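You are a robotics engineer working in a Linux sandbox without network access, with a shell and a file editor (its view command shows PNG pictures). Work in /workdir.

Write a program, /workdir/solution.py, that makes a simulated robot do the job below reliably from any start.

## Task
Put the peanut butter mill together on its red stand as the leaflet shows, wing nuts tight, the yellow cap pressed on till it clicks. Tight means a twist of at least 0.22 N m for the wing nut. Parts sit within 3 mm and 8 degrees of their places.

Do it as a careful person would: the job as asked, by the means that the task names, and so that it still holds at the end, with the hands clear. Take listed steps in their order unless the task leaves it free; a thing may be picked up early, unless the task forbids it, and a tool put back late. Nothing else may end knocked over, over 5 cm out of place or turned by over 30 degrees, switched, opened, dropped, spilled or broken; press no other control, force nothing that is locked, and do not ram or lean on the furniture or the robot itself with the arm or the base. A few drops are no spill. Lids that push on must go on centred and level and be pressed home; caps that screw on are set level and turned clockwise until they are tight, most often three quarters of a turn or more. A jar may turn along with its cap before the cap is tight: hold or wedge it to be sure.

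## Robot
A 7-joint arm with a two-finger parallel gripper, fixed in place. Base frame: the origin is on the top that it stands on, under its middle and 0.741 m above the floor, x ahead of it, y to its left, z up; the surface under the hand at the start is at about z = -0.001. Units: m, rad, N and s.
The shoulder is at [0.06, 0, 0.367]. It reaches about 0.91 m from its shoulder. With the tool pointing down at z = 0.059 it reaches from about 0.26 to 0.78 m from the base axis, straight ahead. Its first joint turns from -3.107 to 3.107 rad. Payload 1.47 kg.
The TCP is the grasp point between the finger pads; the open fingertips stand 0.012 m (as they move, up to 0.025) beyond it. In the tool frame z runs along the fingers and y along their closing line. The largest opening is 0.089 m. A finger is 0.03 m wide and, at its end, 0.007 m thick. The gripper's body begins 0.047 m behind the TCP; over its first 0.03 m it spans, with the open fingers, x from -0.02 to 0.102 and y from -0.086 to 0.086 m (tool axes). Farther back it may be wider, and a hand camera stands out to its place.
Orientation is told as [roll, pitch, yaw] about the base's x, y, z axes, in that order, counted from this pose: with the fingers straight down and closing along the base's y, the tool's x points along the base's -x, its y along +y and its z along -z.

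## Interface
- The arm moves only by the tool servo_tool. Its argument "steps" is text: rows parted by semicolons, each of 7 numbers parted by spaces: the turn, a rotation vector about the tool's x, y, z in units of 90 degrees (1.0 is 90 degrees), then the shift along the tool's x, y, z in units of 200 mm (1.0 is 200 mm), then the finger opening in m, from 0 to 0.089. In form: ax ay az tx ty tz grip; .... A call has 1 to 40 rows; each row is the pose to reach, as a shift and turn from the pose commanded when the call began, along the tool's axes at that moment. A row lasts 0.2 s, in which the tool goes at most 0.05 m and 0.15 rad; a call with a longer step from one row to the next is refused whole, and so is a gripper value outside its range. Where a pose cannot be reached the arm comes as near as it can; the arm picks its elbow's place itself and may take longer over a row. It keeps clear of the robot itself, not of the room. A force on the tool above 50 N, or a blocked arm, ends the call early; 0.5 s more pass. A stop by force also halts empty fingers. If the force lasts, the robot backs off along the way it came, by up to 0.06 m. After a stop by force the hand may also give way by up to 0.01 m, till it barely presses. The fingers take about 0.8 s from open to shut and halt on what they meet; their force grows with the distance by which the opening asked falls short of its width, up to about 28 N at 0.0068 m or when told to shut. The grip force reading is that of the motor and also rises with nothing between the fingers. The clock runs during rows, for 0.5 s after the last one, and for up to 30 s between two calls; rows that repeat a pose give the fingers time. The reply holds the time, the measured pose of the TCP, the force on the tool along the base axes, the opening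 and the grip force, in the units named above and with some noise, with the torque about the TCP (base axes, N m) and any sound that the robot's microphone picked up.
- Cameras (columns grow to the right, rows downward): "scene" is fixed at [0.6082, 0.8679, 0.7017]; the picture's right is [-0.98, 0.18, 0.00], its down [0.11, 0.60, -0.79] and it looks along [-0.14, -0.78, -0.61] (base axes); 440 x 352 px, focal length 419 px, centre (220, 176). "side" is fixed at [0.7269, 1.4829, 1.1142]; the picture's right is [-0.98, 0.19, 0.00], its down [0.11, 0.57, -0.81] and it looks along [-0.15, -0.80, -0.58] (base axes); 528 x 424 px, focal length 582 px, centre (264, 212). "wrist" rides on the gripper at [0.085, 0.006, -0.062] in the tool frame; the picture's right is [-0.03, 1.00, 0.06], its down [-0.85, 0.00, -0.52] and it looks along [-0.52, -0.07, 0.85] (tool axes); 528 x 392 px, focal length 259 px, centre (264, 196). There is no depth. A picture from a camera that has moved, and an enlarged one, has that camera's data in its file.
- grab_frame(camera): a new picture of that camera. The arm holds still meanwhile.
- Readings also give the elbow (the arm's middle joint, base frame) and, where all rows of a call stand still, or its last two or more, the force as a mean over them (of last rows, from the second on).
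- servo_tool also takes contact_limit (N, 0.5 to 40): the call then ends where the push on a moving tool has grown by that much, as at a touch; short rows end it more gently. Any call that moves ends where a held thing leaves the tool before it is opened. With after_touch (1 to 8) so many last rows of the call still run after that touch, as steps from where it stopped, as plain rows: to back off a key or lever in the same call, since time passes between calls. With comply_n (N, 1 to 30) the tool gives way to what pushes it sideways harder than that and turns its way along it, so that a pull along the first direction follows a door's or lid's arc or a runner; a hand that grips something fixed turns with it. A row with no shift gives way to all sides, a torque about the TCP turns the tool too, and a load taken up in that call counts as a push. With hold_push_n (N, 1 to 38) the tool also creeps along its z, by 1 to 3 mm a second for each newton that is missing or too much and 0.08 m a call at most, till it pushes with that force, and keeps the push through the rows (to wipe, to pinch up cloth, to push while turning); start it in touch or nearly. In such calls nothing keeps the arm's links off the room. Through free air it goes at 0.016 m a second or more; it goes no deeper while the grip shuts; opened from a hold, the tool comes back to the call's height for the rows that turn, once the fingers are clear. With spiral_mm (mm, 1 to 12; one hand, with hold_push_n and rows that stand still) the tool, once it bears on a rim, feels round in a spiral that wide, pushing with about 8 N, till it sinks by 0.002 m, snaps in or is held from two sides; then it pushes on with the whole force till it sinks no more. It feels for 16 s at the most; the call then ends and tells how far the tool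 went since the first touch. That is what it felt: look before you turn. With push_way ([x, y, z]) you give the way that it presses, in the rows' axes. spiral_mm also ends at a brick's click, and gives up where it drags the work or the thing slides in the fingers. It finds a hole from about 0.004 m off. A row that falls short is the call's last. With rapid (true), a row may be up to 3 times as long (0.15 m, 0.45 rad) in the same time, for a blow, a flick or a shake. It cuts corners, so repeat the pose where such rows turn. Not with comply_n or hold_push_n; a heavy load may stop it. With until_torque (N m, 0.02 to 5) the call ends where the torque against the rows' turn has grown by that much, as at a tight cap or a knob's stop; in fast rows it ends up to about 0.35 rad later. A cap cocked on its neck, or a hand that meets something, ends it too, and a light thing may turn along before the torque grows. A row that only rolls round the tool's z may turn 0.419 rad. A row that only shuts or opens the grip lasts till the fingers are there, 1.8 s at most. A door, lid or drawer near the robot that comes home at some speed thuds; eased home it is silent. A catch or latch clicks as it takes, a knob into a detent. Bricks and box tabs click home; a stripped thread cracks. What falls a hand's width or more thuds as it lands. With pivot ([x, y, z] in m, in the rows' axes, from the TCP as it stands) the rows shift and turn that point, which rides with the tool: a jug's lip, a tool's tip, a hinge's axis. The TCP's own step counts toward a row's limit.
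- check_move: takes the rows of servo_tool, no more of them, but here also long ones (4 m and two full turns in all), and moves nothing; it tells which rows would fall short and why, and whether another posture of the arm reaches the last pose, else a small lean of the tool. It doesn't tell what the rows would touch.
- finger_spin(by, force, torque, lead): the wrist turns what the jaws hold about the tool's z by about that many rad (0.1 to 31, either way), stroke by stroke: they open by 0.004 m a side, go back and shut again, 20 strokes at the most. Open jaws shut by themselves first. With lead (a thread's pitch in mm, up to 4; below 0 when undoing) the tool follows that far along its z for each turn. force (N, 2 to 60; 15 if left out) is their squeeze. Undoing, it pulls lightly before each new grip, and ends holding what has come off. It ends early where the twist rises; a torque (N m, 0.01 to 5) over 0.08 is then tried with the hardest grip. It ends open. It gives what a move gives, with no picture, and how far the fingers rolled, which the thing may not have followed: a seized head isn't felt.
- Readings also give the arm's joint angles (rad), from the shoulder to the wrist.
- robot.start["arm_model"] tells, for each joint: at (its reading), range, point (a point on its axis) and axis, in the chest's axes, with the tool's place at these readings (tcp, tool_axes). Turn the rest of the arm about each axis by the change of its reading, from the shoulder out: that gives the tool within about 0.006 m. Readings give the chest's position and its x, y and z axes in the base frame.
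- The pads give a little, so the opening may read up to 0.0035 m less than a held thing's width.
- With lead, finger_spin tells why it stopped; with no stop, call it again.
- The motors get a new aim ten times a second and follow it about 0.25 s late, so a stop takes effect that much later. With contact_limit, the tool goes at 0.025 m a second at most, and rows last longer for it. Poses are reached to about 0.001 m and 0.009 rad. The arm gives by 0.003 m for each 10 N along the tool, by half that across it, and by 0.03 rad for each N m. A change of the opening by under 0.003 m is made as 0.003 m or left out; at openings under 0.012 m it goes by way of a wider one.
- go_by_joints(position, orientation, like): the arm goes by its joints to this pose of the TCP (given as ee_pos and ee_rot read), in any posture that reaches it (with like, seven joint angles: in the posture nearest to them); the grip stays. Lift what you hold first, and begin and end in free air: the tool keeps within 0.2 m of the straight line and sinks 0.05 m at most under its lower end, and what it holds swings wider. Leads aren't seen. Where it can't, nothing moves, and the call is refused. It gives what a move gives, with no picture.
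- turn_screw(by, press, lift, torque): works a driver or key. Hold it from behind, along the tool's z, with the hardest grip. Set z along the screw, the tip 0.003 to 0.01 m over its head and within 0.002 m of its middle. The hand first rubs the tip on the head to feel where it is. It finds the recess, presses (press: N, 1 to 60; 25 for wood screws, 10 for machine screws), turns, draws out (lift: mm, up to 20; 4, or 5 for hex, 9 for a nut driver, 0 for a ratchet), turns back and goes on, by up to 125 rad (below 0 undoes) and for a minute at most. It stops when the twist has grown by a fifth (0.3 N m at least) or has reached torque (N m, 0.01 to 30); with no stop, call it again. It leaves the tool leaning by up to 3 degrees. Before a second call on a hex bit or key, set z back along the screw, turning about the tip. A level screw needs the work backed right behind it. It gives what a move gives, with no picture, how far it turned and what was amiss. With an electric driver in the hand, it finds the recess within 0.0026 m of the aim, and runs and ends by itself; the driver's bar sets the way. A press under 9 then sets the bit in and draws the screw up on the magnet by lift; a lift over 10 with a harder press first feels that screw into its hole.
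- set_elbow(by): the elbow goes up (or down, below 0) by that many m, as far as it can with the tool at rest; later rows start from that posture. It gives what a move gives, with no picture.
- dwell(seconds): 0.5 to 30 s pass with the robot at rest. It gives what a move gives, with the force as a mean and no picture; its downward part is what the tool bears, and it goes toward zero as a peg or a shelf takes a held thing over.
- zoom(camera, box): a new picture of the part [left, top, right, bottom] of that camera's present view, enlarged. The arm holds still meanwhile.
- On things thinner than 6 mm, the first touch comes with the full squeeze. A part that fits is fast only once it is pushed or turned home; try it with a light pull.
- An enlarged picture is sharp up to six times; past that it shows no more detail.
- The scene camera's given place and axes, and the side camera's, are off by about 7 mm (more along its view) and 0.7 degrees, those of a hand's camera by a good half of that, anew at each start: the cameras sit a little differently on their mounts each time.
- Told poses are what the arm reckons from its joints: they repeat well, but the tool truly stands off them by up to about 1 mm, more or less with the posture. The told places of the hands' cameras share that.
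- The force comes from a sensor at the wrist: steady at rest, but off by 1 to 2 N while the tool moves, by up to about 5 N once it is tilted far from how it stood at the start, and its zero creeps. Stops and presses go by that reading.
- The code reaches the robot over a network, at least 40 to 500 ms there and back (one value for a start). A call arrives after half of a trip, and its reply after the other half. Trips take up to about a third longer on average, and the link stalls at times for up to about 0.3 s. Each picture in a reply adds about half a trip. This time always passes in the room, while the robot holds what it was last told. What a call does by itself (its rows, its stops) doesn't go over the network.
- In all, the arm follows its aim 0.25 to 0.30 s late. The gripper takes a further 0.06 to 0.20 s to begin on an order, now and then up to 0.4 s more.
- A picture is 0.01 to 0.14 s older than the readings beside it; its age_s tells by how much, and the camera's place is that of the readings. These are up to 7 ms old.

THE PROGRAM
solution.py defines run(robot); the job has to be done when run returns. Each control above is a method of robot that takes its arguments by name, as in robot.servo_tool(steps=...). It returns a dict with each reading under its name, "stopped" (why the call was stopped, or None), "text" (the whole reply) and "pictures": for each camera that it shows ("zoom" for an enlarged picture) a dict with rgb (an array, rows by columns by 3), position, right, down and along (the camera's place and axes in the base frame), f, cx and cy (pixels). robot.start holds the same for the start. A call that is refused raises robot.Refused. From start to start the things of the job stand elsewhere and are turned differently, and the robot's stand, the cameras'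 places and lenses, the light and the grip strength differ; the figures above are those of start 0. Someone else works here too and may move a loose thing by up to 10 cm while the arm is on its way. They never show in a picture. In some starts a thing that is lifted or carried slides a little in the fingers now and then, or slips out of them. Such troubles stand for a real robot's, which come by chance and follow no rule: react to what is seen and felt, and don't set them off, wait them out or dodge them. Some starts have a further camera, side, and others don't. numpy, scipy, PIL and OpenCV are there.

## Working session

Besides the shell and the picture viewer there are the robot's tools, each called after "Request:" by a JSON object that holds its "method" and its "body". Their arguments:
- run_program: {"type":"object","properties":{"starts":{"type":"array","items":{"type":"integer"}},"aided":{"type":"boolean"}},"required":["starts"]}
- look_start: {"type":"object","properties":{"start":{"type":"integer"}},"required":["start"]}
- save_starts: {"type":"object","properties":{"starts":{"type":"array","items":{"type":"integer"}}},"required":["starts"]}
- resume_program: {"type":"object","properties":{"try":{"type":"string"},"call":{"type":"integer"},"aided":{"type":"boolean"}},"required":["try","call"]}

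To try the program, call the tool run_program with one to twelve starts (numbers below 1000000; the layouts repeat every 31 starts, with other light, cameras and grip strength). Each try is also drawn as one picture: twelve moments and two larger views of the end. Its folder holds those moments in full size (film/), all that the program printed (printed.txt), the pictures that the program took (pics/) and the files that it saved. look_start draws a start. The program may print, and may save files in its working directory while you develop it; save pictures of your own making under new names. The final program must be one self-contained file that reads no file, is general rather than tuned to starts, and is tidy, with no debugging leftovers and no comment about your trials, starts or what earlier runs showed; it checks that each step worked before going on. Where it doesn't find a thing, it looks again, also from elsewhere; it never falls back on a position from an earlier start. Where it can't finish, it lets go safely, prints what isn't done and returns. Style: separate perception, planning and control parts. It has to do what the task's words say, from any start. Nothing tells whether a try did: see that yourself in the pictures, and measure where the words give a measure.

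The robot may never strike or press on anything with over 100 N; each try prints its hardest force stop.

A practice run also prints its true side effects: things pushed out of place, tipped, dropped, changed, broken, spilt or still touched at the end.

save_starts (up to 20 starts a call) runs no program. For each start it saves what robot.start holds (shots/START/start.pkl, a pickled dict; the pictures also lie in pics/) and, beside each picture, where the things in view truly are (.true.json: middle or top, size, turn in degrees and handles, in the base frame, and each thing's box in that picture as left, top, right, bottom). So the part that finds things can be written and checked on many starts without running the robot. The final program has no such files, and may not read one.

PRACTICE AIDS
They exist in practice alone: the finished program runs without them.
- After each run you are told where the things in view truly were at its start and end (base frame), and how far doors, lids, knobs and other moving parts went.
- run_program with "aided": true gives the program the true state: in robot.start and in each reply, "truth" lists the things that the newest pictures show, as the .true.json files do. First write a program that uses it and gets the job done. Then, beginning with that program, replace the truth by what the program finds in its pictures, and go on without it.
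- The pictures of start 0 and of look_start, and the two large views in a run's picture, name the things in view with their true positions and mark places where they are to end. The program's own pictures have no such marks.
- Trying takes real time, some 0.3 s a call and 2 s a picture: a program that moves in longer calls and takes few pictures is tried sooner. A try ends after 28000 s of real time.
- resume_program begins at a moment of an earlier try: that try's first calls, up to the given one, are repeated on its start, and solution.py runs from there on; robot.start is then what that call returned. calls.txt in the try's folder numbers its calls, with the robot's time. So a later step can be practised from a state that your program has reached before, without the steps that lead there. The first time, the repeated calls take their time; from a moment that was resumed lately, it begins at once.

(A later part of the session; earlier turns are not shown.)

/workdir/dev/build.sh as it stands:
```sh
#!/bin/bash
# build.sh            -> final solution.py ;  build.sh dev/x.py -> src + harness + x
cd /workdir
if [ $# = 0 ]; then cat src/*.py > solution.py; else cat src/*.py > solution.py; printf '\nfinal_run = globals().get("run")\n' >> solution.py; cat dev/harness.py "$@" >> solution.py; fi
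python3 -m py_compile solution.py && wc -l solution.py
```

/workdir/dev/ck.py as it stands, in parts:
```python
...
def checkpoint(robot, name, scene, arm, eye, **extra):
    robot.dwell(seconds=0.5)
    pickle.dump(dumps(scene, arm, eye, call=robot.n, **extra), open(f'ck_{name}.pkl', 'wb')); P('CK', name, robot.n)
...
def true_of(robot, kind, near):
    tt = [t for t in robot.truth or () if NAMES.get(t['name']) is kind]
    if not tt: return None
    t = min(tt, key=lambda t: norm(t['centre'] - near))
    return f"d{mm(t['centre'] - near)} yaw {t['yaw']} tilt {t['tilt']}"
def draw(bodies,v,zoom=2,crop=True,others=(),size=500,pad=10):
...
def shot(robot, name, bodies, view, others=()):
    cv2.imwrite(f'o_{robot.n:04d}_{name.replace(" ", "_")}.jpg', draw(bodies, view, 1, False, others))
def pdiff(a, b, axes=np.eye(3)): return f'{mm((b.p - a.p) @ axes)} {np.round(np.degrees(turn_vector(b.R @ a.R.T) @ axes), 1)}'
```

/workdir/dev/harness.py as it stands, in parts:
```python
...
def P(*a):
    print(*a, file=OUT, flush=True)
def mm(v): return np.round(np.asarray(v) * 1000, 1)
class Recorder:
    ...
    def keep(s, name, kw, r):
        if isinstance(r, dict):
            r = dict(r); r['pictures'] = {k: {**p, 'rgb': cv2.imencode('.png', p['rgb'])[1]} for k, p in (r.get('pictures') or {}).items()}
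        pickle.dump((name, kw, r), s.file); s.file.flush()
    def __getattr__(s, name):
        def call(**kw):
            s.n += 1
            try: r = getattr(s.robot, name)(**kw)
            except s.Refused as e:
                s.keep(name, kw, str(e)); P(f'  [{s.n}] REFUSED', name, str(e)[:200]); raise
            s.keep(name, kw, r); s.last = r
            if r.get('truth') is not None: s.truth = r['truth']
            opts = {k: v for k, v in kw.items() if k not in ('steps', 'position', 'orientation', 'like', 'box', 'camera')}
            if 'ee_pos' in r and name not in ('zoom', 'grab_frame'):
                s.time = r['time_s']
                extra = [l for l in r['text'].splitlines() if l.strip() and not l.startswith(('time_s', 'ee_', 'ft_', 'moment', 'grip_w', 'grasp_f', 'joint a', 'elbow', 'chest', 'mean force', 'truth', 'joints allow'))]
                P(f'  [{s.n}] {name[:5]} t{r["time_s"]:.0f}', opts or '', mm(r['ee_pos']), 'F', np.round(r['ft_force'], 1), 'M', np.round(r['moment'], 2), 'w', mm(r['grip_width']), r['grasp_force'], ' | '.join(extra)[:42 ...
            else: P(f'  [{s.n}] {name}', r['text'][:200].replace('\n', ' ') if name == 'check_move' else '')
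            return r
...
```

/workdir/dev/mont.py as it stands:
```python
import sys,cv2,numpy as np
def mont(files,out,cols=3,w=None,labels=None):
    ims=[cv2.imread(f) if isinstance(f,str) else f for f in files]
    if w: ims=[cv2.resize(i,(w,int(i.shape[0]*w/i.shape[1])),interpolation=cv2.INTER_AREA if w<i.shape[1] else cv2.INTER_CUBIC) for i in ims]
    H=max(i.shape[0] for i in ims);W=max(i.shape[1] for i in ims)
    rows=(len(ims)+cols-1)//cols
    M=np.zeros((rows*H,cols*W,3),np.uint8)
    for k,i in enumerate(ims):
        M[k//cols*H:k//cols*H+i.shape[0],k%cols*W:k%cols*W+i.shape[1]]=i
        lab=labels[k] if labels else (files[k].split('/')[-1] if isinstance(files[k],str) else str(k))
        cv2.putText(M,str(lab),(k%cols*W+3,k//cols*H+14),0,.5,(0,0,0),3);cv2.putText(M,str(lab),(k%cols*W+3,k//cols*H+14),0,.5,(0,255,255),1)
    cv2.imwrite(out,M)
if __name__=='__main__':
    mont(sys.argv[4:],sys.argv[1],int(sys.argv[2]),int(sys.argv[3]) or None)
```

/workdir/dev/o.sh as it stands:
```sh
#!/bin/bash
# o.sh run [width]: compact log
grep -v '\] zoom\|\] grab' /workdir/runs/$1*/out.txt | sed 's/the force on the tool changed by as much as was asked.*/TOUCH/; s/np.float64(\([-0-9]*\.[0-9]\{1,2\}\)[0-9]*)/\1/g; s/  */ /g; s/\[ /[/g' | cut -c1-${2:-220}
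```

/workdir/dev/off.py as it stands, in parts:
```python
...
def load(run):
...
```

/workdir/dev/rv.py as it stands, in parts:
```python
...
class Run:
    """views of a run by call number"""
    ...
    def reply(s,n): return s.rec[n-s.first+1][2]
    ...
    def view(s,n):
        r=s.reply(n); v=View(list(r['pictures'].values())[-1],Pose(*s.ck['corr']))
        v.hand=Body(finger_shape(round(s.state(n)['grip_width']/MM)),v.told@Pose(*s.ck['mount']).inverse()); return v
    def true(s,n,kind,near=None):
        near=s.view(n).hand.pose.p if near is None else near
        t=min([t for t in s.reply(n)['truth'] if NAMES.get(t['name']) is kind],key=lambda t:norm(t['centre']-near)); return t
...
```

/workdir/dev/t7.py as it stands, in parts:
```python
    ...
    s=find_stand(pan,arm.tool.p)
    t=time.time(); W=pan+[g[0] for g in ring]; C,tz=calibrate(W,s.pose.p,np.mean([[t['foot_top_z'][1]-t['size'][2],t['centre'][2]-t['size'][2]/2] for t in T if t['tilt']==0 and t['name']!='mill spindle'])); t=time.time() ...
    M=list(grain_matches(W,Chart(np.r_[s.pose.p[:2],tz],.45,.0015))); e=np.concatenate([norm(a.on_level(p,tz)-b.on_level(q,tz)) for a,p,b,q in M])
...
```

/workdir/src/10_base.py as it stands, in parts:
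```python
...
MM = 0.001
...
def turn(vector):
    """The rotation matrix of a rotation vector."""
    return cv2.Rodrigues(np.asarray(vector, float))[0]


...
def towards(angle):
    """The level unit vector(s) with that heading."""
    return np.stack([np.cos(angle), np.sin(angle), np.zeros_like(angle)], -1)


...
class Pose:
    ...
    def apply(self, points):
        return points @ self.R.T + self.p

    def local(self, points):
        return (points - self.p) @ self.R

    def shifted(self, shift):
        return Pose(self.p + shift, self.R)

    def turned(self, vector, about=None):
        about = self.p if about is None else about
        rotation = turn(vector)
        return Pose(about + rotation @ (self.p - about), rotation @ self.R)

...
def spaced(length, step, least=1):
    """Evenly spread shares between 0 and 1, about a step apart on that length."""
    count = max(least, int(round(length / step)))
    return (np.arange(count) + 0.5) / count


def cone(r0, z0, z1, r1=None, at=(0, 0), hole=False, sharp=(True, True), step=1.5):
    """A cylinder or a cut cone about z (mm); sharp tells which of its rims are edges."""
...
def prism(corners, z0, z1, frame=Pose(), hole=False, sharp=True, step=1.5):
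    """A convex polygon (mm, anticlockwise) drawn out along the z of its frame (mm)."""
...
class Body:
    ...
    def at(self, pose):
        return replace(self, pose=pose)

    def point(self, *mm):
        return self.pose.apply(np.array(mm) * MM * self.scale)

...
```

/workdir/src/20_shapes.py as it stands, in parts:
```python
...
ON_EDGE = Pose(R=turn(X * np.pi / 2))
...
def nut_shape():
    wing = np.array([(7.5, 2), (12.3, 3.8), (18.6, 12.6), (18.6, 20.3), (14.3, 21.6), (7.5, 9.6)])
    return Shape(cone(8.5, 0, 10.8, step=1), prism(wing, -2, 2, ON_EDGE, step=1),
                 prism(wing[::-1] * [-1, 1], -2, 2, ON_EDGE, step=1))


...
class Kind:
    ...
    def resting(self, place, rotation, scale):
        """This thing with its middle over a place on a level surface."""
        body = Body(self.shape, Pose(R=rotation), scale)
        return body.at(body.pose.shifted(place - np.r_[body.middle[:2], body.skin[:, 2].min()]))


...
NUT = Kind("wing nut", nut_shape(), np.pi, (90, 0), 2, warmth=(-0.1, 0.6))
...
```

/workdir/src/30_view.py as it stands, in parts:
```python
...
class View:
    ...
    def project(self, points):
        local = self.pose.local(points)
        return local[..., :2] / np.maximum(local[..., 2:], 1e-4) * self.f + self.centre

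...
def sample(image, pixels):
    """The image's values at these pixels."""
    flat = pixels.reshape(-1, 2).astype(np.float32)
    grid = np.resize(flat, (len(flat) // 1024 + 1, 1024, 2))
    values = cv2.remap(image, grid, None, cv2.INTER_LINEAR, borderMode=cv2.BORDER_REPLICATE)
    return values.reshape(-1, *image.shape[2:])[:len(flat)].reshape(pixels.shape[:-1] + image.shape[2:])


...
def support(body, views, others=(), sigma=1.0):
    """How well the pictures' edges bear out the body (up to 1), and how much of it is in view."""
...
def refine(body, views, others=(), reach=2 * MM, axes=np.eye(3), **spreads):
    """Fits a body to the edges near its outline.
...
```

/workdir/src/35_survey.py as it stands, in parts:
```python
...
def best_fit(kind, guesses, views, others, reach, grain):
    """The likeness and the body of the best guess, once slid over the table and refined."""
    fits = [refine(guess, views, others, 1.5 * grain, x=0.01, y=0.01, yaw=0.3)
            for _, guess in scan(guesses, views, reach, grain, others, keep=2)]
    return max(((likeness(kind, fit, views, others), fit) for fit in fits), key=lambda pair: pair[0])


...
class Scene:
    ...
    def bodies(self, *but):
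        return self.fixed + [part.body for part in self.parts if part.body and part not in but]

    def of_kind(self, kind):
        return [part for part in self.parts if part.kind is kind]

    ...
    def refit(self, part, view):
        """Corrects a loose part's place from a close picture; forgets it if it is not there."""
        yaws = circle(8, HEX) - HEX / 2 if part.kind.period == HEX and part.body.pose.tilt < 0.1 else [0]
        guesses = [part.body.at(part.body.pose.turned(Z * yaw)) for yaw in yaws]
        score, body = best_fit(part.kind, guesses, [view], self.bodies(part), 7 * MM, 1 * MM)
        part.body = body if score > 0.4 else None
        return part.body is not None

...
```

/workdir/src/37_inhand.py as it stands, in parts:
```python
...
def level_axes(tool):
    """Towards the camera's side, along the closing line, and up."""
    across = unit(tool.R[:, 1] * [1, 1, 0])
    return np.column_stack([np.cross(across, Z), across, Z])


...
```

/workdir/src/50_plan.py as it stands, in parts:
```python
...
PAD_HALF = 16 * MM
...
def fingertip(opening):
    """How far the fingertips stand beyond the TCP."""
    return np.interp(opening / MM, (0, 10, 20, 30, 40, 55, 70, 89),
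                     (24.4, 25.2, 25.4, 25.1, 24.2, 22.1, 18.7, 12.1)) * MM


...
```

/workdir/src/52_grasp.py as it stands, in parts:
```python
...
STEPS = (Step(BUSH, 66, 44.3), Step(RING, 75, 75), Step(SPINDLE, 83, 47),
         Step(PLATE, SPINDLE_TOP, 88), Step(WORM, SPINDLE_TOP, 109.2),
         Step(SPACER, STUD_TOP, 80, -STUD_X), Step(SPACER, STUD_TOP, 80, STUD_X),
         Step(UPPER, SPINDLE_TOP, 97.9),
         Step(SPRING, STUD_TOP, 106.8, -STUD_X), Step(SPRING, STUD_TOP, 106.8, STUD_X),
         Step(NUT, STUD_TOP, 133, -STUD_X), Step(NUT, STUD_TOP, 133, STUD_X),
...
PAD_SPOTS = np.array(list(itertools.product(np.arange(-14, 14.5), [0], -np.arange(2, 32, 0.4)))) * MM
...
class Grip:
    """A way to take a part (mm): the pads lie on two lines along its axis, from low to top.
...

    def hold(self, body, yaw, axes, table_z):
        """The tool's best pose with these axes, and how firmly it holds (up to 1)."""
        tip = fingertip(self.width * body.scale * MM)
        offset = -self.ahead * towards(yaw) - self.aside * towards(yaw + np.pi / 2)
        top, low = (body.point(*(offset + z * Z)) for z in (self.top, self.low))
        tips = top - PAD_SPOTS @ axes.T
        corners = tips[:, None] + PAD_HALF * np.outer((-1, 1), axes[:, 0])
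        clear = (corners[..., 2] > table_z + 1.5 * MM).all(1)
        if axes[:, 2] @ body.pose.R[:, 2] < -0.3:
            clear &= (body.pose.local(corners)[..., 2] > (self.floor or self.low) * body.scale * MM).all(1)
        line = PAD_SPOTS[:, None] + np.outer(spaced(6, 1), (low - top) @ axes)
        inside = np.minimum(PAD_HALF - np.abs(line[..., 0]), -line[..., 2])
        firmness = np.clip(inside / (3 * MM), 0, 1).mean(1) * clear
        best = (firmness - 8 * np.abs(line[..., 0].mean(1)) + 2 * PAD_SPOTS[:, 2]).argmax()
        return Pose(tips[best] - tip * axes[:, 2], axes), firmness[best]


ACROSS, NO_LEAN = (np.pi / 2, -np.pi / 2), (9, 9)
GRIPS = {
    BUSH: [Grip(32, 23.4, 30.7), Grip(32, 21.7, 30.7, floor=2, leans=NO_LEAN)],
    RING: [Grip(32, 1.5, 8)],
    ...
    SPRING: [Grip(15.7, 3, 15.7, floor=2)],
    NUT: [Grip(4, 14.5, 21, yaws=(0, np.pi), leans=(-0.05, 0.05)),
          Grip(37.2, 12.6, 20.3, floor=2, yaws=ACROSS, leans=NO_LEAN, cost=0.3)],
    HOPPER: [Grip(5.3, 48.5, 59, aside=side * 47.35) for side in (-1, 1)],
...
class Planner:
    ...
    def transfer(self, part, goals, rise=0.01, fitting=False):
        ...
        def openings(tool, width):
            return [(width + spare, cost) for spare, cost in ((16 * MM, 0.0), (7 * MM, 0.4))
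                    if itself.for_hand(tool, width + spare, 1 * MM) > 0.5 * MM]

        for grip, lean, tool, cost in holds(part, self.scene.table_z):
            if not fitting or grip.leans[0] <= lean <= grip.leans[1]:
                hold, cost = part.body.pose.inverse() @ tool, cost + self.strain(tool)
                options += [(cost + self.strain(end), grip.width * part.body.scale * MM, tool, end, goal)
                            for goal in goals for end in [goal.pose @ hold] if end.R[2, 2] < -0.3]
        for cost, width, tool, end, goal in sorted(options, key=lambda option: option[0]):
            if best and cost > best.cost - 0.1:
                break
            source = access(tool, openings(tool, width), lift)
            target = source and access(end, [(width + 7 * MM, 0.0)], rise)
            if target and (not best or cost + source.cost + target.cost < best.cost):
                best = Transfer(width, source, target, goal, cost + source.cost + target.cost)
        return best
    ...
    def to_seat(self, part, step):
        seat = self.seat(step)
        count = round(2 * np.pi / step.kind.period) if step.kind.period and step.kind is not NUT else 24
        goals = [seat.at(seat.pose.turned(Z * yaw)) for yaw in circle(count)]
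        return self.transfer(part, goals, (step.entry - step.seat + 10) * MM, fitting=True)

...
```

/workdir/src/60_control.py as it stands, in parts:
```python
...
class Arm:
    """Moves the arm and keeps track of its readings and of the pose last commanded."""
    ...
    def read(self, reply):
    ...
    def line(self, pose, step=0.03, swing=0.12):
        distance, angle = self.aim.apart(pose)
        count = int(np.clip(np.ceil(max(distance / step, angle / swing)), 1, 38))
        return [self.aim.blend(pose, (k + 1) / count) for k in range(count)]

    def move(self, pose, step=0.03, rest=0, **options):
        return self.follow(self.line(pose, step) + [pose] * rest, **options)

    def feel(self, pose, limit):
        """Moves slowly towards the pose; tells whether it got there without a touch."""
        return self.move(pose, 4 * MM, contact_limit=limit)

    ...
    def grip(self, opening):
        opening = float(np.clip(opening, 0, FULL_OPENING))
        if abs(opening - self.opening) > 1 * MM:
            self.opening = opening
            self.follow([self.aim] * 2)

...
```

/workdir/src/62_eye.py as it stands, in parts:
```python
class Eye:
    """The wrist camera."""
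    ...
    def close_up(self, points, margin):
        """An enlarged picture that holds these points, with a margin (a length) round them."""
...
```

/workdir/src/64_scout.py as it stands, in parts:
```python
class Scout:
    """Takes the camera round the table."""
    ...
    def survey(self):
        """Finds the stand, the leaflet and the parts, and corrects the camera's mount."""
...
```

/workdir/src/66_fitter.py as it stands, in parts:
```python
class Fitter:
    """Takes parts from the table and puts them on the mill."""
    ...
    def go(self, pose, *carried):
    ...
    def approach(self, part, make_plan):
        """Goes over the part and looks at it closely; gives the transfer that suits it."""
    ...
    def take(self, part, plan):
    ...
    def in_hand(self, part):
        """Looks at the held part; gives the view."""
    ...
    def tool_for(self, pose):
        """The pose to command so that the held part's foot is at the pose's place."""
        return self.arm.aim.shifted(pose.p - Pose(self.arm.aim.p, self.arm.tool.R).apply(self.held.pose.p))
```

Request:
{"method": "resume_program", "body": {"try": "014_start19", "call": 233, "aided": true}}

```text
start 19: the program ran to its end; ended at 391 s after 44 calls; force stops 2, the hardest at 50 N; side effects: none; picture: runs/015_start19/film.png
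truly, at the start (base frame, m): brass bush middle [0.602, 0.037, 0.013], turned 76.0 degrees; white thrust ring middle [0.484, 0.108, 0.002], turned -115.0 degrees; mill spindle middle [0.321, -0.018, 0.079], turned -93.0 degrees; toothed grinding plate middle [0.644, -0.205, 0.008], turned -96.0 degrees; feed worm middle [0.237, -0.16, 0.029], turned -67.0 degrees; red upper plate middle [0.715, -0.052, 0.01], turned -19.0 degrees; black spacer middle [0.585, -0.23, 0.007], turned 52.0 degrees; blue spring middle [0.269, 0.135, 0.006], turned 50.0 degrees; black spacer middle [0.796, -0.144, 0.007], turned 139.0 degrees; blue spring middle [0.75, -0.162, 0.006], turned -6.0 degrees; steel hopper middle [0.471, -0.3, 0.026], turned 85.0 degrees; mill crank middle [0.767, 0.138, 0.027], turned 87.0 degrees; wing nut middle [0.593, 0.137, 0.006], turned -7.0 degrees; wing nut middle [0.293, -0.125, 0.006], turned 101.0 degrees; yellow end cap middle [0.488, -0.221, 0.006], turned 52.0 degrees; spindle block middle [0.321, -0.018, 0.018], turned -5.0 degrees
truly, at the end (base frame, m): white thrust ring middle [0.532, -0.051, 0.073], turned -127.0 degrees; mill spindle middle [0.532, -0.051, 0.118], turned -120.0 degrees; toothed grinding plate middle [0.642, -0.2, 0.008], turned -95.0 degrees; feed worm middle [0.532, -0.051, 0.112], turned -59.0 degrees; red upper plate middle [0.534, -0.05, 0.139], turned -4.0 degrees; black spacer middle [0.599, -0.051, 0.083], turned 81.0 degrees; blue spring middle [0.421, 0.005, 0.005], turned -7.0 degrees; black spacer middle [0.463, -0.052, 0.083], turned 94.0 degrees; blue spring middle [0.602, -0.051, 0.143], turned 22.0 degrees; steel hopper middle [0.471, -0.3, 0.026], turned 85.0 degrees; mill crank middle [0.767,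 0.138, 0.027], turned 87.0 degrees; wing nut middle [0.593, 0.137, 0.006], turned -7.0 degrees; wing nut middle [0.296, -0.338, 0.006], turned -9.0 degrees; yellow end cap middle [0.488, -0.221, 0.006], turned 52.0 degrees; spindle block middle [0.321, -0.018, 0.018], turned -5.0 degrees
Traceback (most recent call last):
  File "solution.py", line 1702, in run
    try: main(r)
         ~~~~^^^
  File "solution.py", line 1776, in main
    F.take(part, plan); end, hover, clear = plan.target.path
    ~~~~~~^^^^^^^^^^^^
  File "solution.py", line 1644, in take
    raise Setback(f"the {part.kind.name} is not between the fingers")
<run_path>.Setback: the wing nut is not between the fingers

calls 277 real 57 cpu 4 sim 390.9
```

View /workdir/runs/015_start19/film.png

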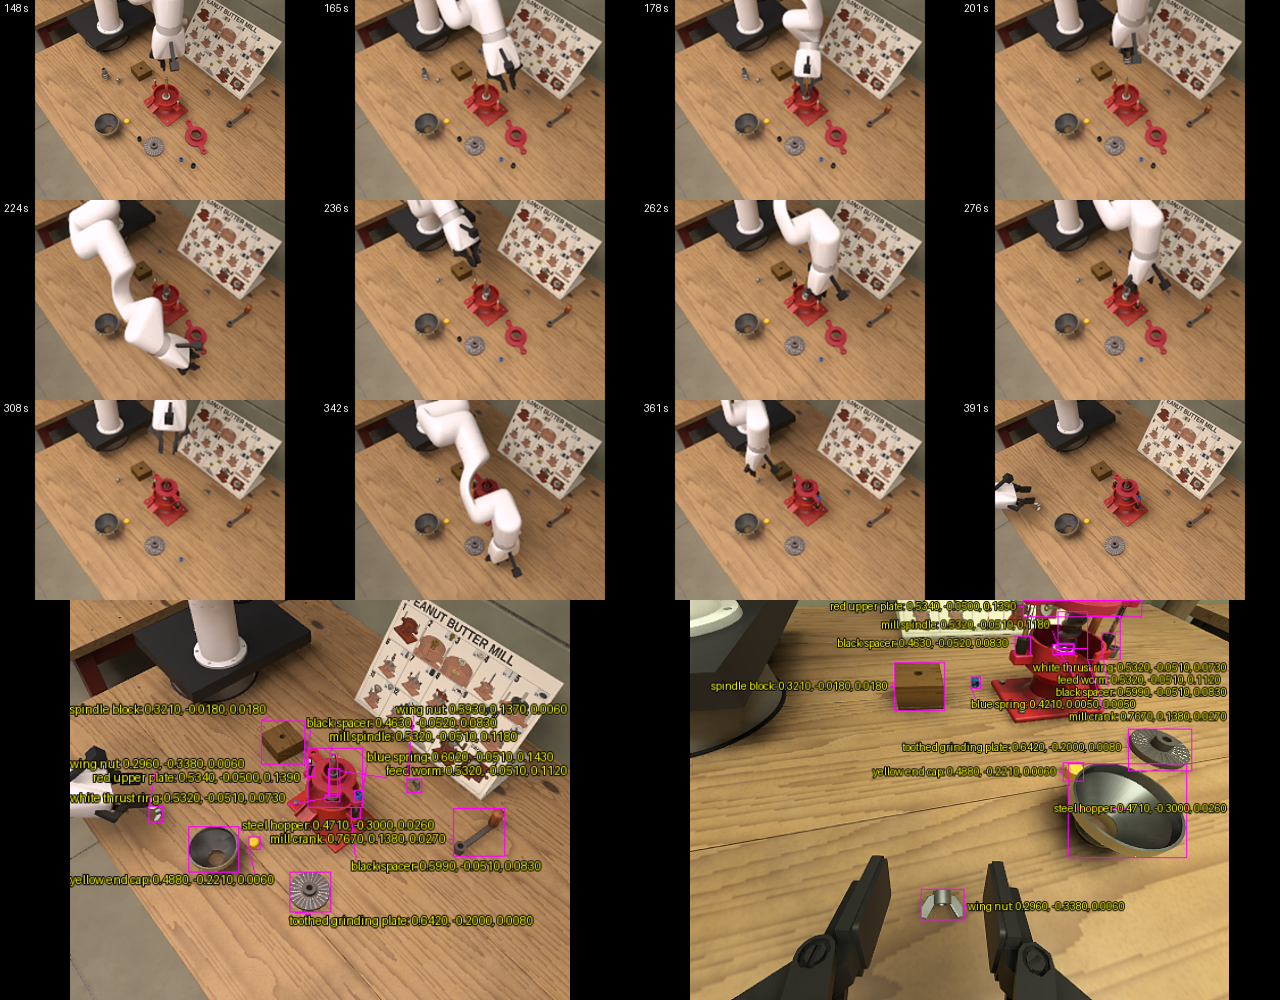

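```bash
cd /workdir && paste <(sed -n '112,130p' runs/014_start19/calls.txt) <(sed -n '112,130p' runs/015_start19/calls.txt) | cut -c1-120; wc -l runs/01[245]_start19/calls.txt; dev/o.sh 015 330 | head -4
```

```text
112 144.7 s servo_tool	112 144.7 s servo_tool
113 145.9 s servo_tool	113 145.9 s servo_tool
114 146.9 s servo_tool	114 146.9 s servo_tool
115 147.9 s servo_tool	115 147.9 s servo_tool
116 148.0 s zoom	116 148.0 s zoom
117 149.3 s dwell	117 149.3 s dwell
118 152.4 s servo_tool	118 152.4 s servo_tool
119 155.0 s go_by_joints	119 155.0 s go_by_joints
120 155.1 s zoom	120 155.1 s zoom
121 156.4 s servo_tool	121 156.4 s servo_tool
122 158.2 s servo_tool	122 158.2 s servo_tool
123 159.6 s servo_tool	123 159.6 s servo_tool
124 161.2 s servo_tool	124 161.2 s servo_tool
125 162.2 s servo_tool	125 162.3 s servo_tool
126 164.4 s go_by_joints	126 164.7 s go_by_joints
127 166.3 s go_by_joints	127 166.2 s go_by_joints
128 167.5 s go_by_joints	128 167.6 s go_by_joints
129 168.9 s servo_tool	129 169.0 s servo_tool
130 169.0 s zoom	130 169.1 s zoom
  125 runs/012_start19/calls.txt
  234 runs/014_start19/calls.txt
  277 runs/015_start19/calls.txt
  636 total
 [234] servo t331 {'hold_push_n': 5, 'spiral_mm': 5} [464.5 -56.2 160.3] F [-1.4 0. 3.1] M [0.05 0.01 0.02] w 14.5 21.7 the tool went since the first touch: [-0.0027, -0.0041, 0.0001] | stops so far: 1, the hardest at 50 N | stopped in row 2: the force on the tool passed its limit at 50 N (the readings are from after the stop); 
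d[-0.8 -4.2 44.1] yaw 7.0 tilt 0
 [235] servo t332 {'contact_limit': 6} [464.1 -56.1 160.3] F [-0.1 0.1 1.2] M [0.04 0.01 0.01] w 14.5 22.4 stops so far: 2, the hardest at 50 N | stopped in row 1: the force on the tool passed its limit at 50 N (the readings are from after the stop); the commanded pose is now the measured one
d[-0.8 -4.2 44.1] yaw 7.0 tilt 0
```

```bash
cd /workdir && dev/o.sh 015 130 | sed -n '/=== stage/,/Traceback/p' | sed 's/stops so far.*//'; python3 dev/slips.py 015 | tail -5; cat > dev/t18.py <<'E'
exec(open('dev/rv.py').read())
r=Run(15)
for n in range(271,278):
    x=r.reply(n); print(n,[(t['centre'],t['yaw'],t['tilt'],t.get('foot_top_z')) for t in x.get('truth') or [] if 'nut' in t['name']][-1:],x.get('ee_pos'),x.get('ee_rot'))
print(r.reply(234)['text'][-700:])
E
python3 dev/t18.py
```

```text
=== stage
 [254] servo t359 [600.2 -50.5 225.3] F [0.1 -0.1 0. ] M [0.01 0.01 0.01] w 50.5 0.0 
 [255] go_by t360 [539.4 -44.1 300.7] F [0.3 -0.1 0. ] M [0.01 0.05 0.02] w 50.5 0.1 
 [256] go_by t361 [300.9 -124. 96.8] F [0. -0.4 0.1] M [0.04 0.01 0. ] w 50.5 0.1 
refit d[-0.3 0.4 -0.2] yaw 101.0 tilt 90 101.22510315851551
 [258] servo t363 [300.3 -124.2 51.6] F [0.1 -0.3 0.4] M [0.04 -0.01 0.01] w 50.5 0.1 
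 [259] servo t364 {'contact_limit': 5} [300.1 -123.9 27.3] F [-0.1 -0.3 0.3] M [0.04 -0.02 0.01] w 50.5 0.0 
 [260] servo t366 [300. -123.9 27.3] F [-0.2 0. 0.7] M [0.02 -0.01 0.01] w 36.0 23.4 
 [261] servo t367 [300.2 -124.5 37.1] F [-0.3 -0.1 -0.1] M [0. -0.06 0.01] w 36.0 23.1 
 [262] servo t368 [300.3 -124.1 97.1] F [0. -0.3 -0.1] M [0.02 0. 0.01] w 36.0 23.2 
 [263] go_by t370 [290.8 -343.1 96.9] F [0.6 -0.6 -0.2] M [0.09 0.1 0.02] w 36.0 23.8 
 [264] servo t371 [290. -342.7 46.8] F [0.4 -0.4 -0.5] M [0.07 0.05 0.03] w 36.0 23.4 
inhand [0.7 -0.4 -0. ] [0. -0. 0.5] (0.81, 1.0) d[-0.1 -0.4 0.4] yaw -15.0 tilt 90
 [266] servo t374 {'contact_limit': 2.5} [290.5 -342.7 26.8] F [0.3 -0.3 -0.4] M [0.05 0.03 0.02] w 36.0 23.2 
gap [0.2 0.3 -0.4]
 [267] servo t375 [290.5 -342.8 26.8] F [0.4 -0.3 -0.3] M [0.03 0.05 0.02] w 41.9 0.1 
 [268] servo t376 [291. -342.7 37.4] F [0.4 -0.3 -0.4] M [0.04 0.05 0.02] w 41.9 0.2 
 [269] servo t377 [290.1 -342.3 97.6] F [0.5 -0.1 -0.4] M [0.03 0.06 0.03] w 41.9 0.2 
after d[2.8 0.2 -0.2] yaw -14.0 tilt 90
=== stage
 [270] servo t378 [290.4 -342.8 97.5] F [0.6 -0.4 -0.4] M [0.06 0.08 0.03] w 50.8 0.0 
 [271] go_by t383 [286.7 -356.5 95.9] F [2.1 -1.5 -1.2] M [0.25 0.08 0.33] w 50.8 0.1 
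refit d[0.3 0.2 -0.2] yaw -14.0 tilt 90 -14.885100181069493
 [273] servo t384 [289.8 -357.2 50.5] F [2. -1.6 -1.3] M [0.27 0.07 0.31] w 50.8 0.0 
 [274] servo t386 {'contact_limit': 5} [289.4 -356.6 26. ] F [2. -1.7 -1.2] M [0.26 0.08 0.32] w 50.8 0.1 
 [275] servo t388 [290.3 -357.5 29.8] F [1.7 -1.3 1.1] M [0.3 0.02 0.31] w 23.1 1.3 
 [276] servo t390 [290.3 -357.5 29. ] F [2. -1.6 -1.2] M [0.24 0.07 0.31] w 51.2 0.1 
 [277] servo t391 [289.8 -357. 95.5] F [1.9 -1.7 -1.2] M [0.27 0.07 0.31] w 51.2 0.1 
Traceback (most recent call last):
015_start19 235 t332 STOP stopped in row 1: the force on the tool passed its limit at 50 N (the readings are from af
015_start19 249 servo t352 +7 blue spring [-0.4  0.3 -2. ] tilt 0 0 
015_start19 266 servo t373 +7 wing nut [ 0.1  0.5 -0.5] tilt 90 94 touch
015_start19 275 t388 STOP stopped in row 2: the held thing left the tool; the commanded pose is now the measured one
015_start19 picks 3
271 [([0.295, -0.336, 0.006], -14.0, 90, [-0.007, 0.019])] [0.2867, -0.3565, 0.0959] [0.007, 1.099, -1.827]
272 [([0.295, -0.336, 0.006], -14.0, 90, [-0.007, 0.019])] None None
273 [([0.295, -0.336, 0.006], -14.0, 90, [-0.007, 0.019])] [0.2898, -0.3572, 0.0505] [0.005, 1.1, -1.827]
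274 [([0.295, -0.336, 0.006], -14.0, 90, [-0.007, 0.019])] [0.2894, -0.3566, 0.026] [0.005, 1.098, -1.829]
275 [([0.299, -0.337, 0.011], -15.0, 90, [-0.007, 0.028])] [0.2903, -0.3575, 0.0298] [0.023, 1.103, -1.811]
276 [([0.296, -0.338, 0.006], -9.0, 90, [-0.007, 0.019])] [0.2903, -0.3575, 0.029] [0.023, 1.103, -1.811]
277 [([0.296, -0.338, 0.006], -9.0, 90, [-0.007, 0.019])] [0.2898, -0.357, 0.0955] [-0.002, 1.096, -1.832]
4
ee_pos: [0.4645, -0.0562, 0.1603]
ee_rot: [0.001, 0.0, 2.892]
ft_force: [-1.4, 0.0, 3.1]
mean force: [-0.48, 0.14, 5.09]
moment: [0.05, 0.01, 0.02]
grip_width: 0.0145
grasp_force: 21.7
joint angles: [0.07, 0.103, -0.204, 2.47, 0.035, 0.571, 0.087]
elbow: [0.142, -0.005, 0.653]
joints allow a turn about the tool's z of: [2.967, -3.142]
the tool went since the first touch: [-0.0027, -0.0041, 0.0001]
chest position: [0.0002, -0.0001, 0.3671]
chest axes: [[1.0, 0.0, 0.0001], [0.0, 1.0, 0.0], [-0.0001, 0.0, 1.0]]
stops so far: 1, the hardest at 50 N
stopped in row 2: the force on the tool passed its limit at 50 N (the readings are from after the stop); the commanded pose is now the measured one
```

```bash
cd /workdir && cat > dev/t18.py <<'E'
exec(open('dev/rv.py').read())
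r=Run(15); ims=[]; sc=r.scene.scale
for n in (257,265,272):
    v=r.view(n); t=r.true(n,NUT); b=NUT.resting(np.array(t['centre'])-8.5*MM*sc*Z,turn(Z*np.radians(t['yaw']))@turn(X*np.pi/2),sc)
    b=refine(b,[v],x=.002,y=.002,yaw=.1); ims.append(draw([b],v,3,size=560,pad=40))
    g=np.dstack(np.meshgrid(np.arange(-23.33,23.33,1/12),[2.],np.arange(35,-11.66,-1/12),indexing='ij')).reshape(560,3,-1).transpose(2,0,1)
    im=sample(v.rgb[...,::-1].copy(),v.project(b.pose.apply(g*MM*sc))).copy()
    for k in range(-20,36,5):
        cv2.line(im,(int((k+23.33)*12),0),(int((k+23.33)*12),560),(255,255,0),1); cv2.line(im,(0,int((35-k)*12)),(560,int((35-k)*12)),(255,255,0) if k else (0,0,255),1)
    ims.append(im)
mont(ims[0::2]+ims[1::2],'v/a.png',3)
E
python3 dev/t18.py
```

```text
(no output)
```

View /workdir/v/a.png

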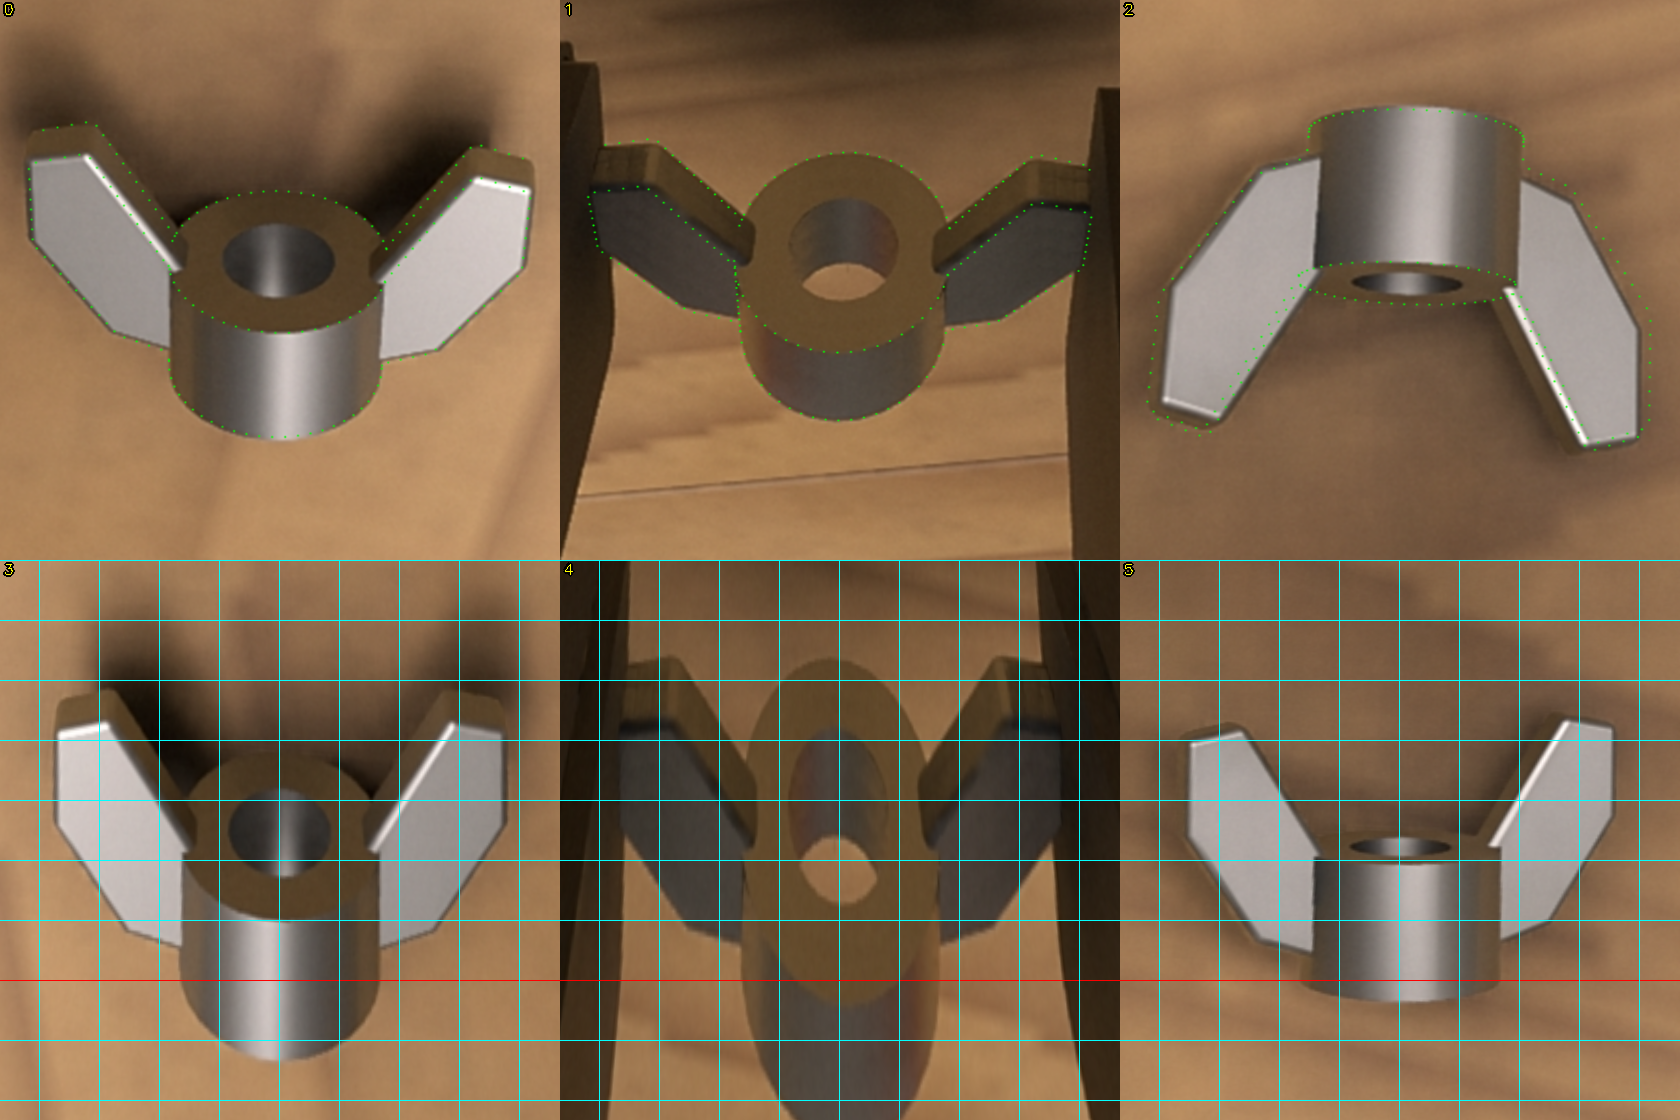

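```bash
cd /workdir && python3 - <<'E'
import pickle
T=pickle.load(open('/workdir/dev/truth.pkl','rb'))
print([round((t['foot_top_z'][1]-t['foot_top_z'][0])*1000) for s in range(31) for t in T[s] if 'nut' in t['name']])
p='/workdir/src/52_grasp.py'; s=open(p).read()
a=s.index('    def hold(self'); b=s.index('ACROSS, NO_LEAN')
s=s[:a]+'''    def hold(self, body, yaw, axes, table_z):
        """The tool's best pose with these axes, and how firmly it holds (up to 1)."""
        across = towards(yaw + np.pi / 2)
        lines = np.array([[body.point(*(side * across - self.aside * across - self.ahead * towards(yaw) + z * Z))
                           for z in self.top + spaced(6, 1) * (self.low - self.top)]
                          for side in (-self.width / 2, self.width / 2)])
        tips = lines[:, 0].mean(0) - PAD_SPOTS @ axes.T
        corners = tips[:, None] + PAD_HALF * np.outer((-1, 1), axes[:, 0])
        clear = (corners[..., 2] > table_z + 1.5 * MM).all(1)
        if axes[:, 2] @ body.pose.R[:, 2] < -0.3:
            clear &= (body.pose.local(corners)[..., 2] > (self.floor or self.low) * body.scale * MM).all(1)
        on_pads = (lines - tips[:, None, None]) @ axes
        inside = np.minimum(PAD_HALF - np.abs(on_pads[..., 0]), -on_pads[..., 2])
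        firmness = np.clip(inside / (3 * MM), 0, 1).mean(2).min(1) * clear
        best = (firmness - 8 * np.abs(on_pads[..., 0].mean((1, 2))) + 2 * PAD_SPOTS[:, 2]
                + 20 * np.minimum(inside, 6 * MM).mean((1, 2))).argmax()
        return Pose(tips[best] - fingertip(self.width * body.scale * MM) * axes[:, 2], axes), firmness[best]


'''+s[b:]
s=s.replace('''    NUT: [Grip(4, 14.5, 21, yaws=(0, np.pi), leans=(-0.05, 0.05)),
          Grip(37.2, 12.6, 20.3, floor=2, yaws=ACROSS, leans=NO_LEAN, cost=0.3)],''','''    NUT: [Grip(38, 12.6, 20.3, floor=-12, yaws=ACROSS, leans=(-1.4, 1.6))],''')
s=s.replace(" for end in [goal.pose @ hold] if end.R[2, 2] < -0.3]"," for end in [goal.pose @ hold] if end.R[2, 2] < 0.05]")
open(p,'w').write(s)
p='/workdir/src/35_survey.py'; s=open(p).read()
s=s.replace('''    fits = [refine(guess, views, others, 1.5 * grain, x=0.01, y=0.01, yaw=0.3)
''','''    rolling = {"pitch": 0.1} if kind.period and abs(guesses[0].pose.tilt - np.pi / 2) < 0.02 else {}
    fits = [refine(guess, views, others, 1.5 * grain, turn(Z * guess.pose.yaw), x=0.01, y=0.01, yaw=0.3, **rolling)
''')
s=s.replace('''        guesses = [part.body.at(part.body.pose.turned(Z * yaw)) for yaw in yaws]
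''','''        yaws = (0, -0.35, 0.35) if part.kind is NUT else yaws
        guesses = [part.body.at(part.body.pose @ Pose(R=turn(Z * yaw))) for yaw in yaws]
''')
open(p,'w').write(s)
p='/workdir/src/20_shapes.py'; s=open(p).read()
s=s.replace('''prism(wing[::-1] * [-1, 1], -2, 2, ON_EDGE, step=1))''','''prism(wing[::-1] * [-1, 1], -2, 2, ON_EDGE, step=1), cone(4.4, 0, 10.8, hole=True))''')
open(p,'w').write(s)
p='/workdir/dev/harness.py'; s=open(p).read()
s=s.replace("s.keep(name, kw, str(e)); P(f'  [{s.n}] REFUSED', name, str(e)[:200]); raise","s.n -= 1; P(f'  REFUSED', name, str(e)[:200]); raise")
s=s.replace("'joints allow'))","'joints allow', 'stops so far'))")
open(p,'w').write(s)
E
cat > dev/e11.py <<'E'
def main(robot):
    arm = Arm(robot); eye = Eye(robot, arm); scene = Scout(arm, eye).survey(); F = Fitter(arm, eye, scene); pl = F.planner
    checkpoint(robot, 's', scene, arm, eye)
    for part, step in zip(scene.of_kind(NUT), STEPS[10:12]):
        if not pl.to_seat(part, step): P('no plan'); continue
        plan = F.approach(part, lambda: pl.to_seat(part, step)); P('refit', true_of(robot, step.kind, part.body.middle), [(a.path[0].R[2, 0].round(2), a.cost) for a in (plan.source, plan.target)])
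        F.take(part, plan)
        end, hover, clear = plan.target.path
        F.go(clear, part); arm.move(hover.shifted(.005 * Z), rest=2); ax = level_axes(arm.tool)
        h0 = F.held; v = F.in_hand(part); body = F.held.at(arm.tool @ F.held.pose)
        P('inhand', pdiff(arm.tool @ h0.pose, body.pose, ax), support(body, [v]), true_of(robot, step.kind, body.middle))
        host = scene.stand; oth = [b for b in scene.bodies(part) if b is not host] + [body]
        f = refine(host, [v], oth, 1.5 * MM, x=.5 * MM, y=.5 * MM); P('host', pdiff(host.pose, f.pose, ax), support(f, [v], oth)); shot(robot, 'held', [f, body], v, oth[:-1])
        seat = plan.goal.pose.shifted((f.pose.p - scene.stand.pose.p) * [1, 1, 0]); top = scene.stand.point(step.x, 0, 136 + 10.8)
        t = F.tool_for(seat); rise = (step.entry - step.seat) * MM * scene.scale
        arm.move(t.shifted((rise + .004) * Z), rest=2)
        arm.feel(t.shifted(-.008 * Z), 2); P('gap', mm(((arm.tool @ F.held.pose).p - seat.p) @ ax), true_of(robot, step.kind, top))
        arm.grip(plan.target.opening); F.held = None; part.body, part.fitted = plan.goal, True; P('open', true_of(robot, step.kind, top))
        arm.move(clear); v = eye.close_up(top, .03); shot(robot, 'after', [part.body], v); P('after', true_of(robot, step.kind, top))
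        checkpoint(robot, f'n{int(step.x > 0)}', scene, arm, eye)
E
dev/build.sh dev/ck.py dev/e11.py
```

```text
[17, 17, 16, 16, 17, 17, 17, 17, 16, 16, 16, 16, 17, 17, 17, 17, 16, 16, 17, 17, 16, 16, 17, 17, 16, 16, 16, 16, 17, 17, 16, 16, 17, 17, 16, 16, 16, 16, 16, 16, 16, 16, 16, 16, 17, 17, 17, 17, 16, 16, 16, 16, 17, 17, 16, 16, 16, 16, 17, 17, 17, 17]
1770 solution.py
```

Request:
{"method": "run_program", "body": {"starts": [19,13], "aided": true}}

```text
start 19: the program ran to its end; ended at 89 s after 65 calls; force stops 0; side effects: none; picture: runs/016_start19/film.png
truly, at the start (base frame, m): brass bush middle [0.602, 0.037, 0.013], turned 76.0 degrees; white thrust ring middle [0.484, 0.108, 0.002], turned -115.0 degrees; mill spindle middle [0.321, -0.018, 0.079], turned -93.0 degrees; toothed grinding plate middle [0.644, -0.205, 0.008], turned -96.0 degrees; feed worm middle [0.237, -0.16, 0.029], turned -67.0 degrees; red upper plate middle [0.715, -0.052, 0.01], turned -19.0 degrees; black spacer middle [0.585, -0.23, 0.007], turned 52.0 degrees; blue spring middle [0.269, 0.135, 0.006], turned 50.0 degrees; black spacer middle [0.796, -0.144, 0.007], turned 139.0 degrees; blue spring middle [0.75, -0.162, 0.006], turned -6.0 degrees; steel hopper middle [0.471, -0.3, 0.026], turned 85.0 degrees; mill crank middle [0.767, 0.138, 0.027], turned 87.0 degrees; wing nut middle [0.593, 0.137, 0.006], turned -7.0 degrees; wing nut middle [0.293, -0.125, 0.006], turned 101.0 degrees; yellow end cap middle [0.488, -0.221, 0.006], turned 52.0 degrees; spindle block middle [0.321, -0.018, 0.018], turned -5.0 degrees
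truly, at the end (base frame, m): brass bush middle [0.602, 0.037, 0.013], turned 76.0 degrees; white thrust ring middle [0.484, 0.108, 0.002], turned -115.0 degrees; mill spindle middle [0.321, -0.018, 0.079], turned -93.0 degrees; toothed grinding plate middle [0.644, -0.205, 0.008], turned -96.0 degrees; feed worm middle [0.237, -0.16, 0.029], turned -67.0 degrees; red upper plate middle [0.715, -0.052, 0.01], turned -19.0 degrees; black spacer middle [0.585, -0.23, 0.007], turned 52.0 degrees; blue spring middle [0.269, 0.135, 0.006], turned 50.0 degrees; black spacer middle [0.796, -0.144, 0.007], turned 139.0 degrees; blue spring middle [0.75, -0.162, 0.006], turned -6.0 degrees; steel hopper middle [0.471, -0.3, 0.026], turned 85.0 degrees; mill crank middle [0.767, 0.138, 0.027], turned 87.0 degrees; wing nut middle [0.593, 0.137, 0.006], turned -7.0 degrees; wing nut middle [0.211, -0.082, 0.006], turned 91.0 degrees; yellow end cap middle [0.488, -0.221, 0.006], turned 52.0 degrees; spindle block middle [0.321, -0.018, 0.018], turned -5.0 degrees
Traceback (most recent call last):
  File "solution.py", line 1705, in run
    try: main(r)
         ~~~~^^^
  File "solution.py", line 1757, in main
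    F.take(part, plan)
    ~~~~~~^^^^^^^^^^^^
  File "solution.py", line 1647, in take
    raise Setback(f"the {part.kind.name} is not between the fingers")
<run_path>.Setback: the wing nut is not between the fingers

calls 65 real 107 cpu 46 sim 88.6

start 13: the program ran to its end; ended at 160 s after 95 calls; force stops 0; side effects: none; picture: runs/016_start13/film.png
truly, at the start (base frame, m): brass bush middle [0.44, 0.456, 0.014], turned 126.0 degrees; white thrust ring middle [0.504, 0.39, 0.003], turned -4.0 degrees; mill spindle middle [0.313, 0.255, 0.08], turned 118.0 degrees; toothed grinding plate middle [0.429, 0.146, 0.009], turned -142.0 degrees; feed worm middle [0.412, 0.253, 0.03], turned 18.0 degrees; red upper plate middle [0.74, 0.311, 0.011], turned 2.0 degrees; black spacer middle [0.679, 0.051, 0.008], turned 90.0 degrees; blue spring middle [0.699, 0.168, 0.007], turned -81.0 degrees; black spacer middle [0.569, 0.19, 0.008], turned 59.0 degrees; blue spring middle [0.495, 0.14, 0.007], turned 149.0 degrees; steel hopper middle [0.295, 0.384, 0.027], turned -172.0 degrees; mill crank middle [0.615, 0.382, 0.028], turned -70.0 degrees; wing nut middle [0.413, 0.024, 0.007], turned -157.0 degrees; wing nut middle [0.494, 0.451, 0.007], turned 178.0 degrees; yellow end cap middle [0.185, 0.196, 0.007], turned -134.0 degrees; spindle block middle [0.313, 0.255, 0.019], turned -22.0 degrees
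truly, at the end (base frame, m): brass bush middle [0.44, 0.456, 0.014], turned 126.0 degrees; white thrust ring middle [0.504, 0.39, 0.003], turned -4.0 degrees; mill spindle middle [0.313, 0.255, 0.08], turned 118.0 degrees; toothed grinding plate middle [0.429, 0.146, 0.009], turned -142.0 degrees; feed worm middle [0.412, 0.253, 0.03], turned 18.0 degrees; red upper plate middle [0.74, 0.311, 0.011], turned 2.0 degrees; black spacer middle [0.679, 0.051, 0.008], turned 90.0 degrees; blue spring middle [0.699, 0.168, 0.007], turned -81.0 degrees; black spacer middle [0.569, 0.19, 0.008], turned 59.0 degrees; blue spring middle [0.495, 0.14, 0.007], turned 149.0 degrees; steel hopper middle [0.295, 0.384, 0.027], turned -172.0 degrees; mill crank middle [0.615, 0.382, 0.028], turned -70.0 degrees; wing nut middle [0.463, 0.27, 0.135], turned 33.0 degrees; wing nut middle [0.601, 0.275, 0.135], turned -176.0 degrees; yellow end cap middle [0.185, 0.196, 0.007], turned -134.0 degrees; spindle block middle [0.313, 0.255, 0.019], turned -22.0 degrees
calls 94 real 154 cpu 41 sim 160.0
```

```bash
cd /workdir && for s in 19 13; do dev/o.sh 016_start$s | sed -n '/CK s/,$p' | grep -v 'go_by t\|servo t[0-9]* \[.*[0-9] $\|limit.: 5\|dwell'; done; python3 dev/mont.py v/a.png 4 400 runs/016*/o_*.jpg
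```

```text
CK s 56
refit d[-0.5 0.3 -0.3] yaw 101.0 tilt 90 [(-0.0, 0.37), (1.0, 0.05)]
Traceback (most recent call last):
 File "solution.py", line 1705, in run
 try: main(r)
 ~~~~^^^
 File "solution.py", line 1757, in main
 F.take(part, plan)
 ~~~~~~^^^^^^^^^^^^
 File "solution.py", line 1647, in take
 raise Setback(f"the {part.kind.name} is not between the fingers")
<run_path>.Setback: the wing nut is not between the fingers

CK s 56
refit d[-0.4 0.1 -0.6] yaw -157.0 tilt 90 [(-0.0, 0.37), (1.0, 0.0)]
 REFUSED go_by_joints it found no way there; nothing moved
inhand [-0.8 -0. 0. ] [0. 0. 0.8] (0.85, 1.0) d[-0.5 0.1 0.2] yaw 33.0 tilt 0
host [0.1 0.2 0. ] [0. 0. 0.] (0.84, 0.16)
 [71] servo t121 {'contact_limit': 2} [453. 286.5 140.1] F [0.7 -1.4 0.3] M [-0.02 -0.16 0.06] w 36.5 27.8 stopped in row 4: TOUCH
gap [-0.4 -0.4 -2.2] d[0.2 -0.1 -4.6] yaw 33.0 tilt 0
open d[0.2 -0.1 -4.6] yaw 33.0 tilt 0
after d[0.2 -0.1 -4.6] yaw 33.0 tilt 0
CK n0 75
refit d[-0.1 0.1 -0.6] yaw 178.0 tilt 90 [(-0.0, 0.84), (1.0, 0.0)]
inhand [0.2 -0.3 -0. ] [0. -0.1 1.1] (0.78, 1.0) d[0.3 0.8 -0.5] yaw -176.0 tilt 1
host [0.3 0.1 0. ] [0. 0. 0.] (0.87, 0.12)
 [90] servo t155 {'contact_limit': 2} [601.7 256.5 140. ] F [-0.4 -1.5 -0.5] M [0.12 -0.12 -0.02] w 36.5 27.7 stopped in row 4: TOUCH
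gap [0.4 -0.3 -1.7] d[0.3 -0.4 -4.6] yaw -176.0 tilt 0
open d[0.3 -0.4 -4.6] yaw -176.0 tilt 0
after d[0.3 -0.4 -4.6] yaw -176.0 tilt 0
CK n1 94
```

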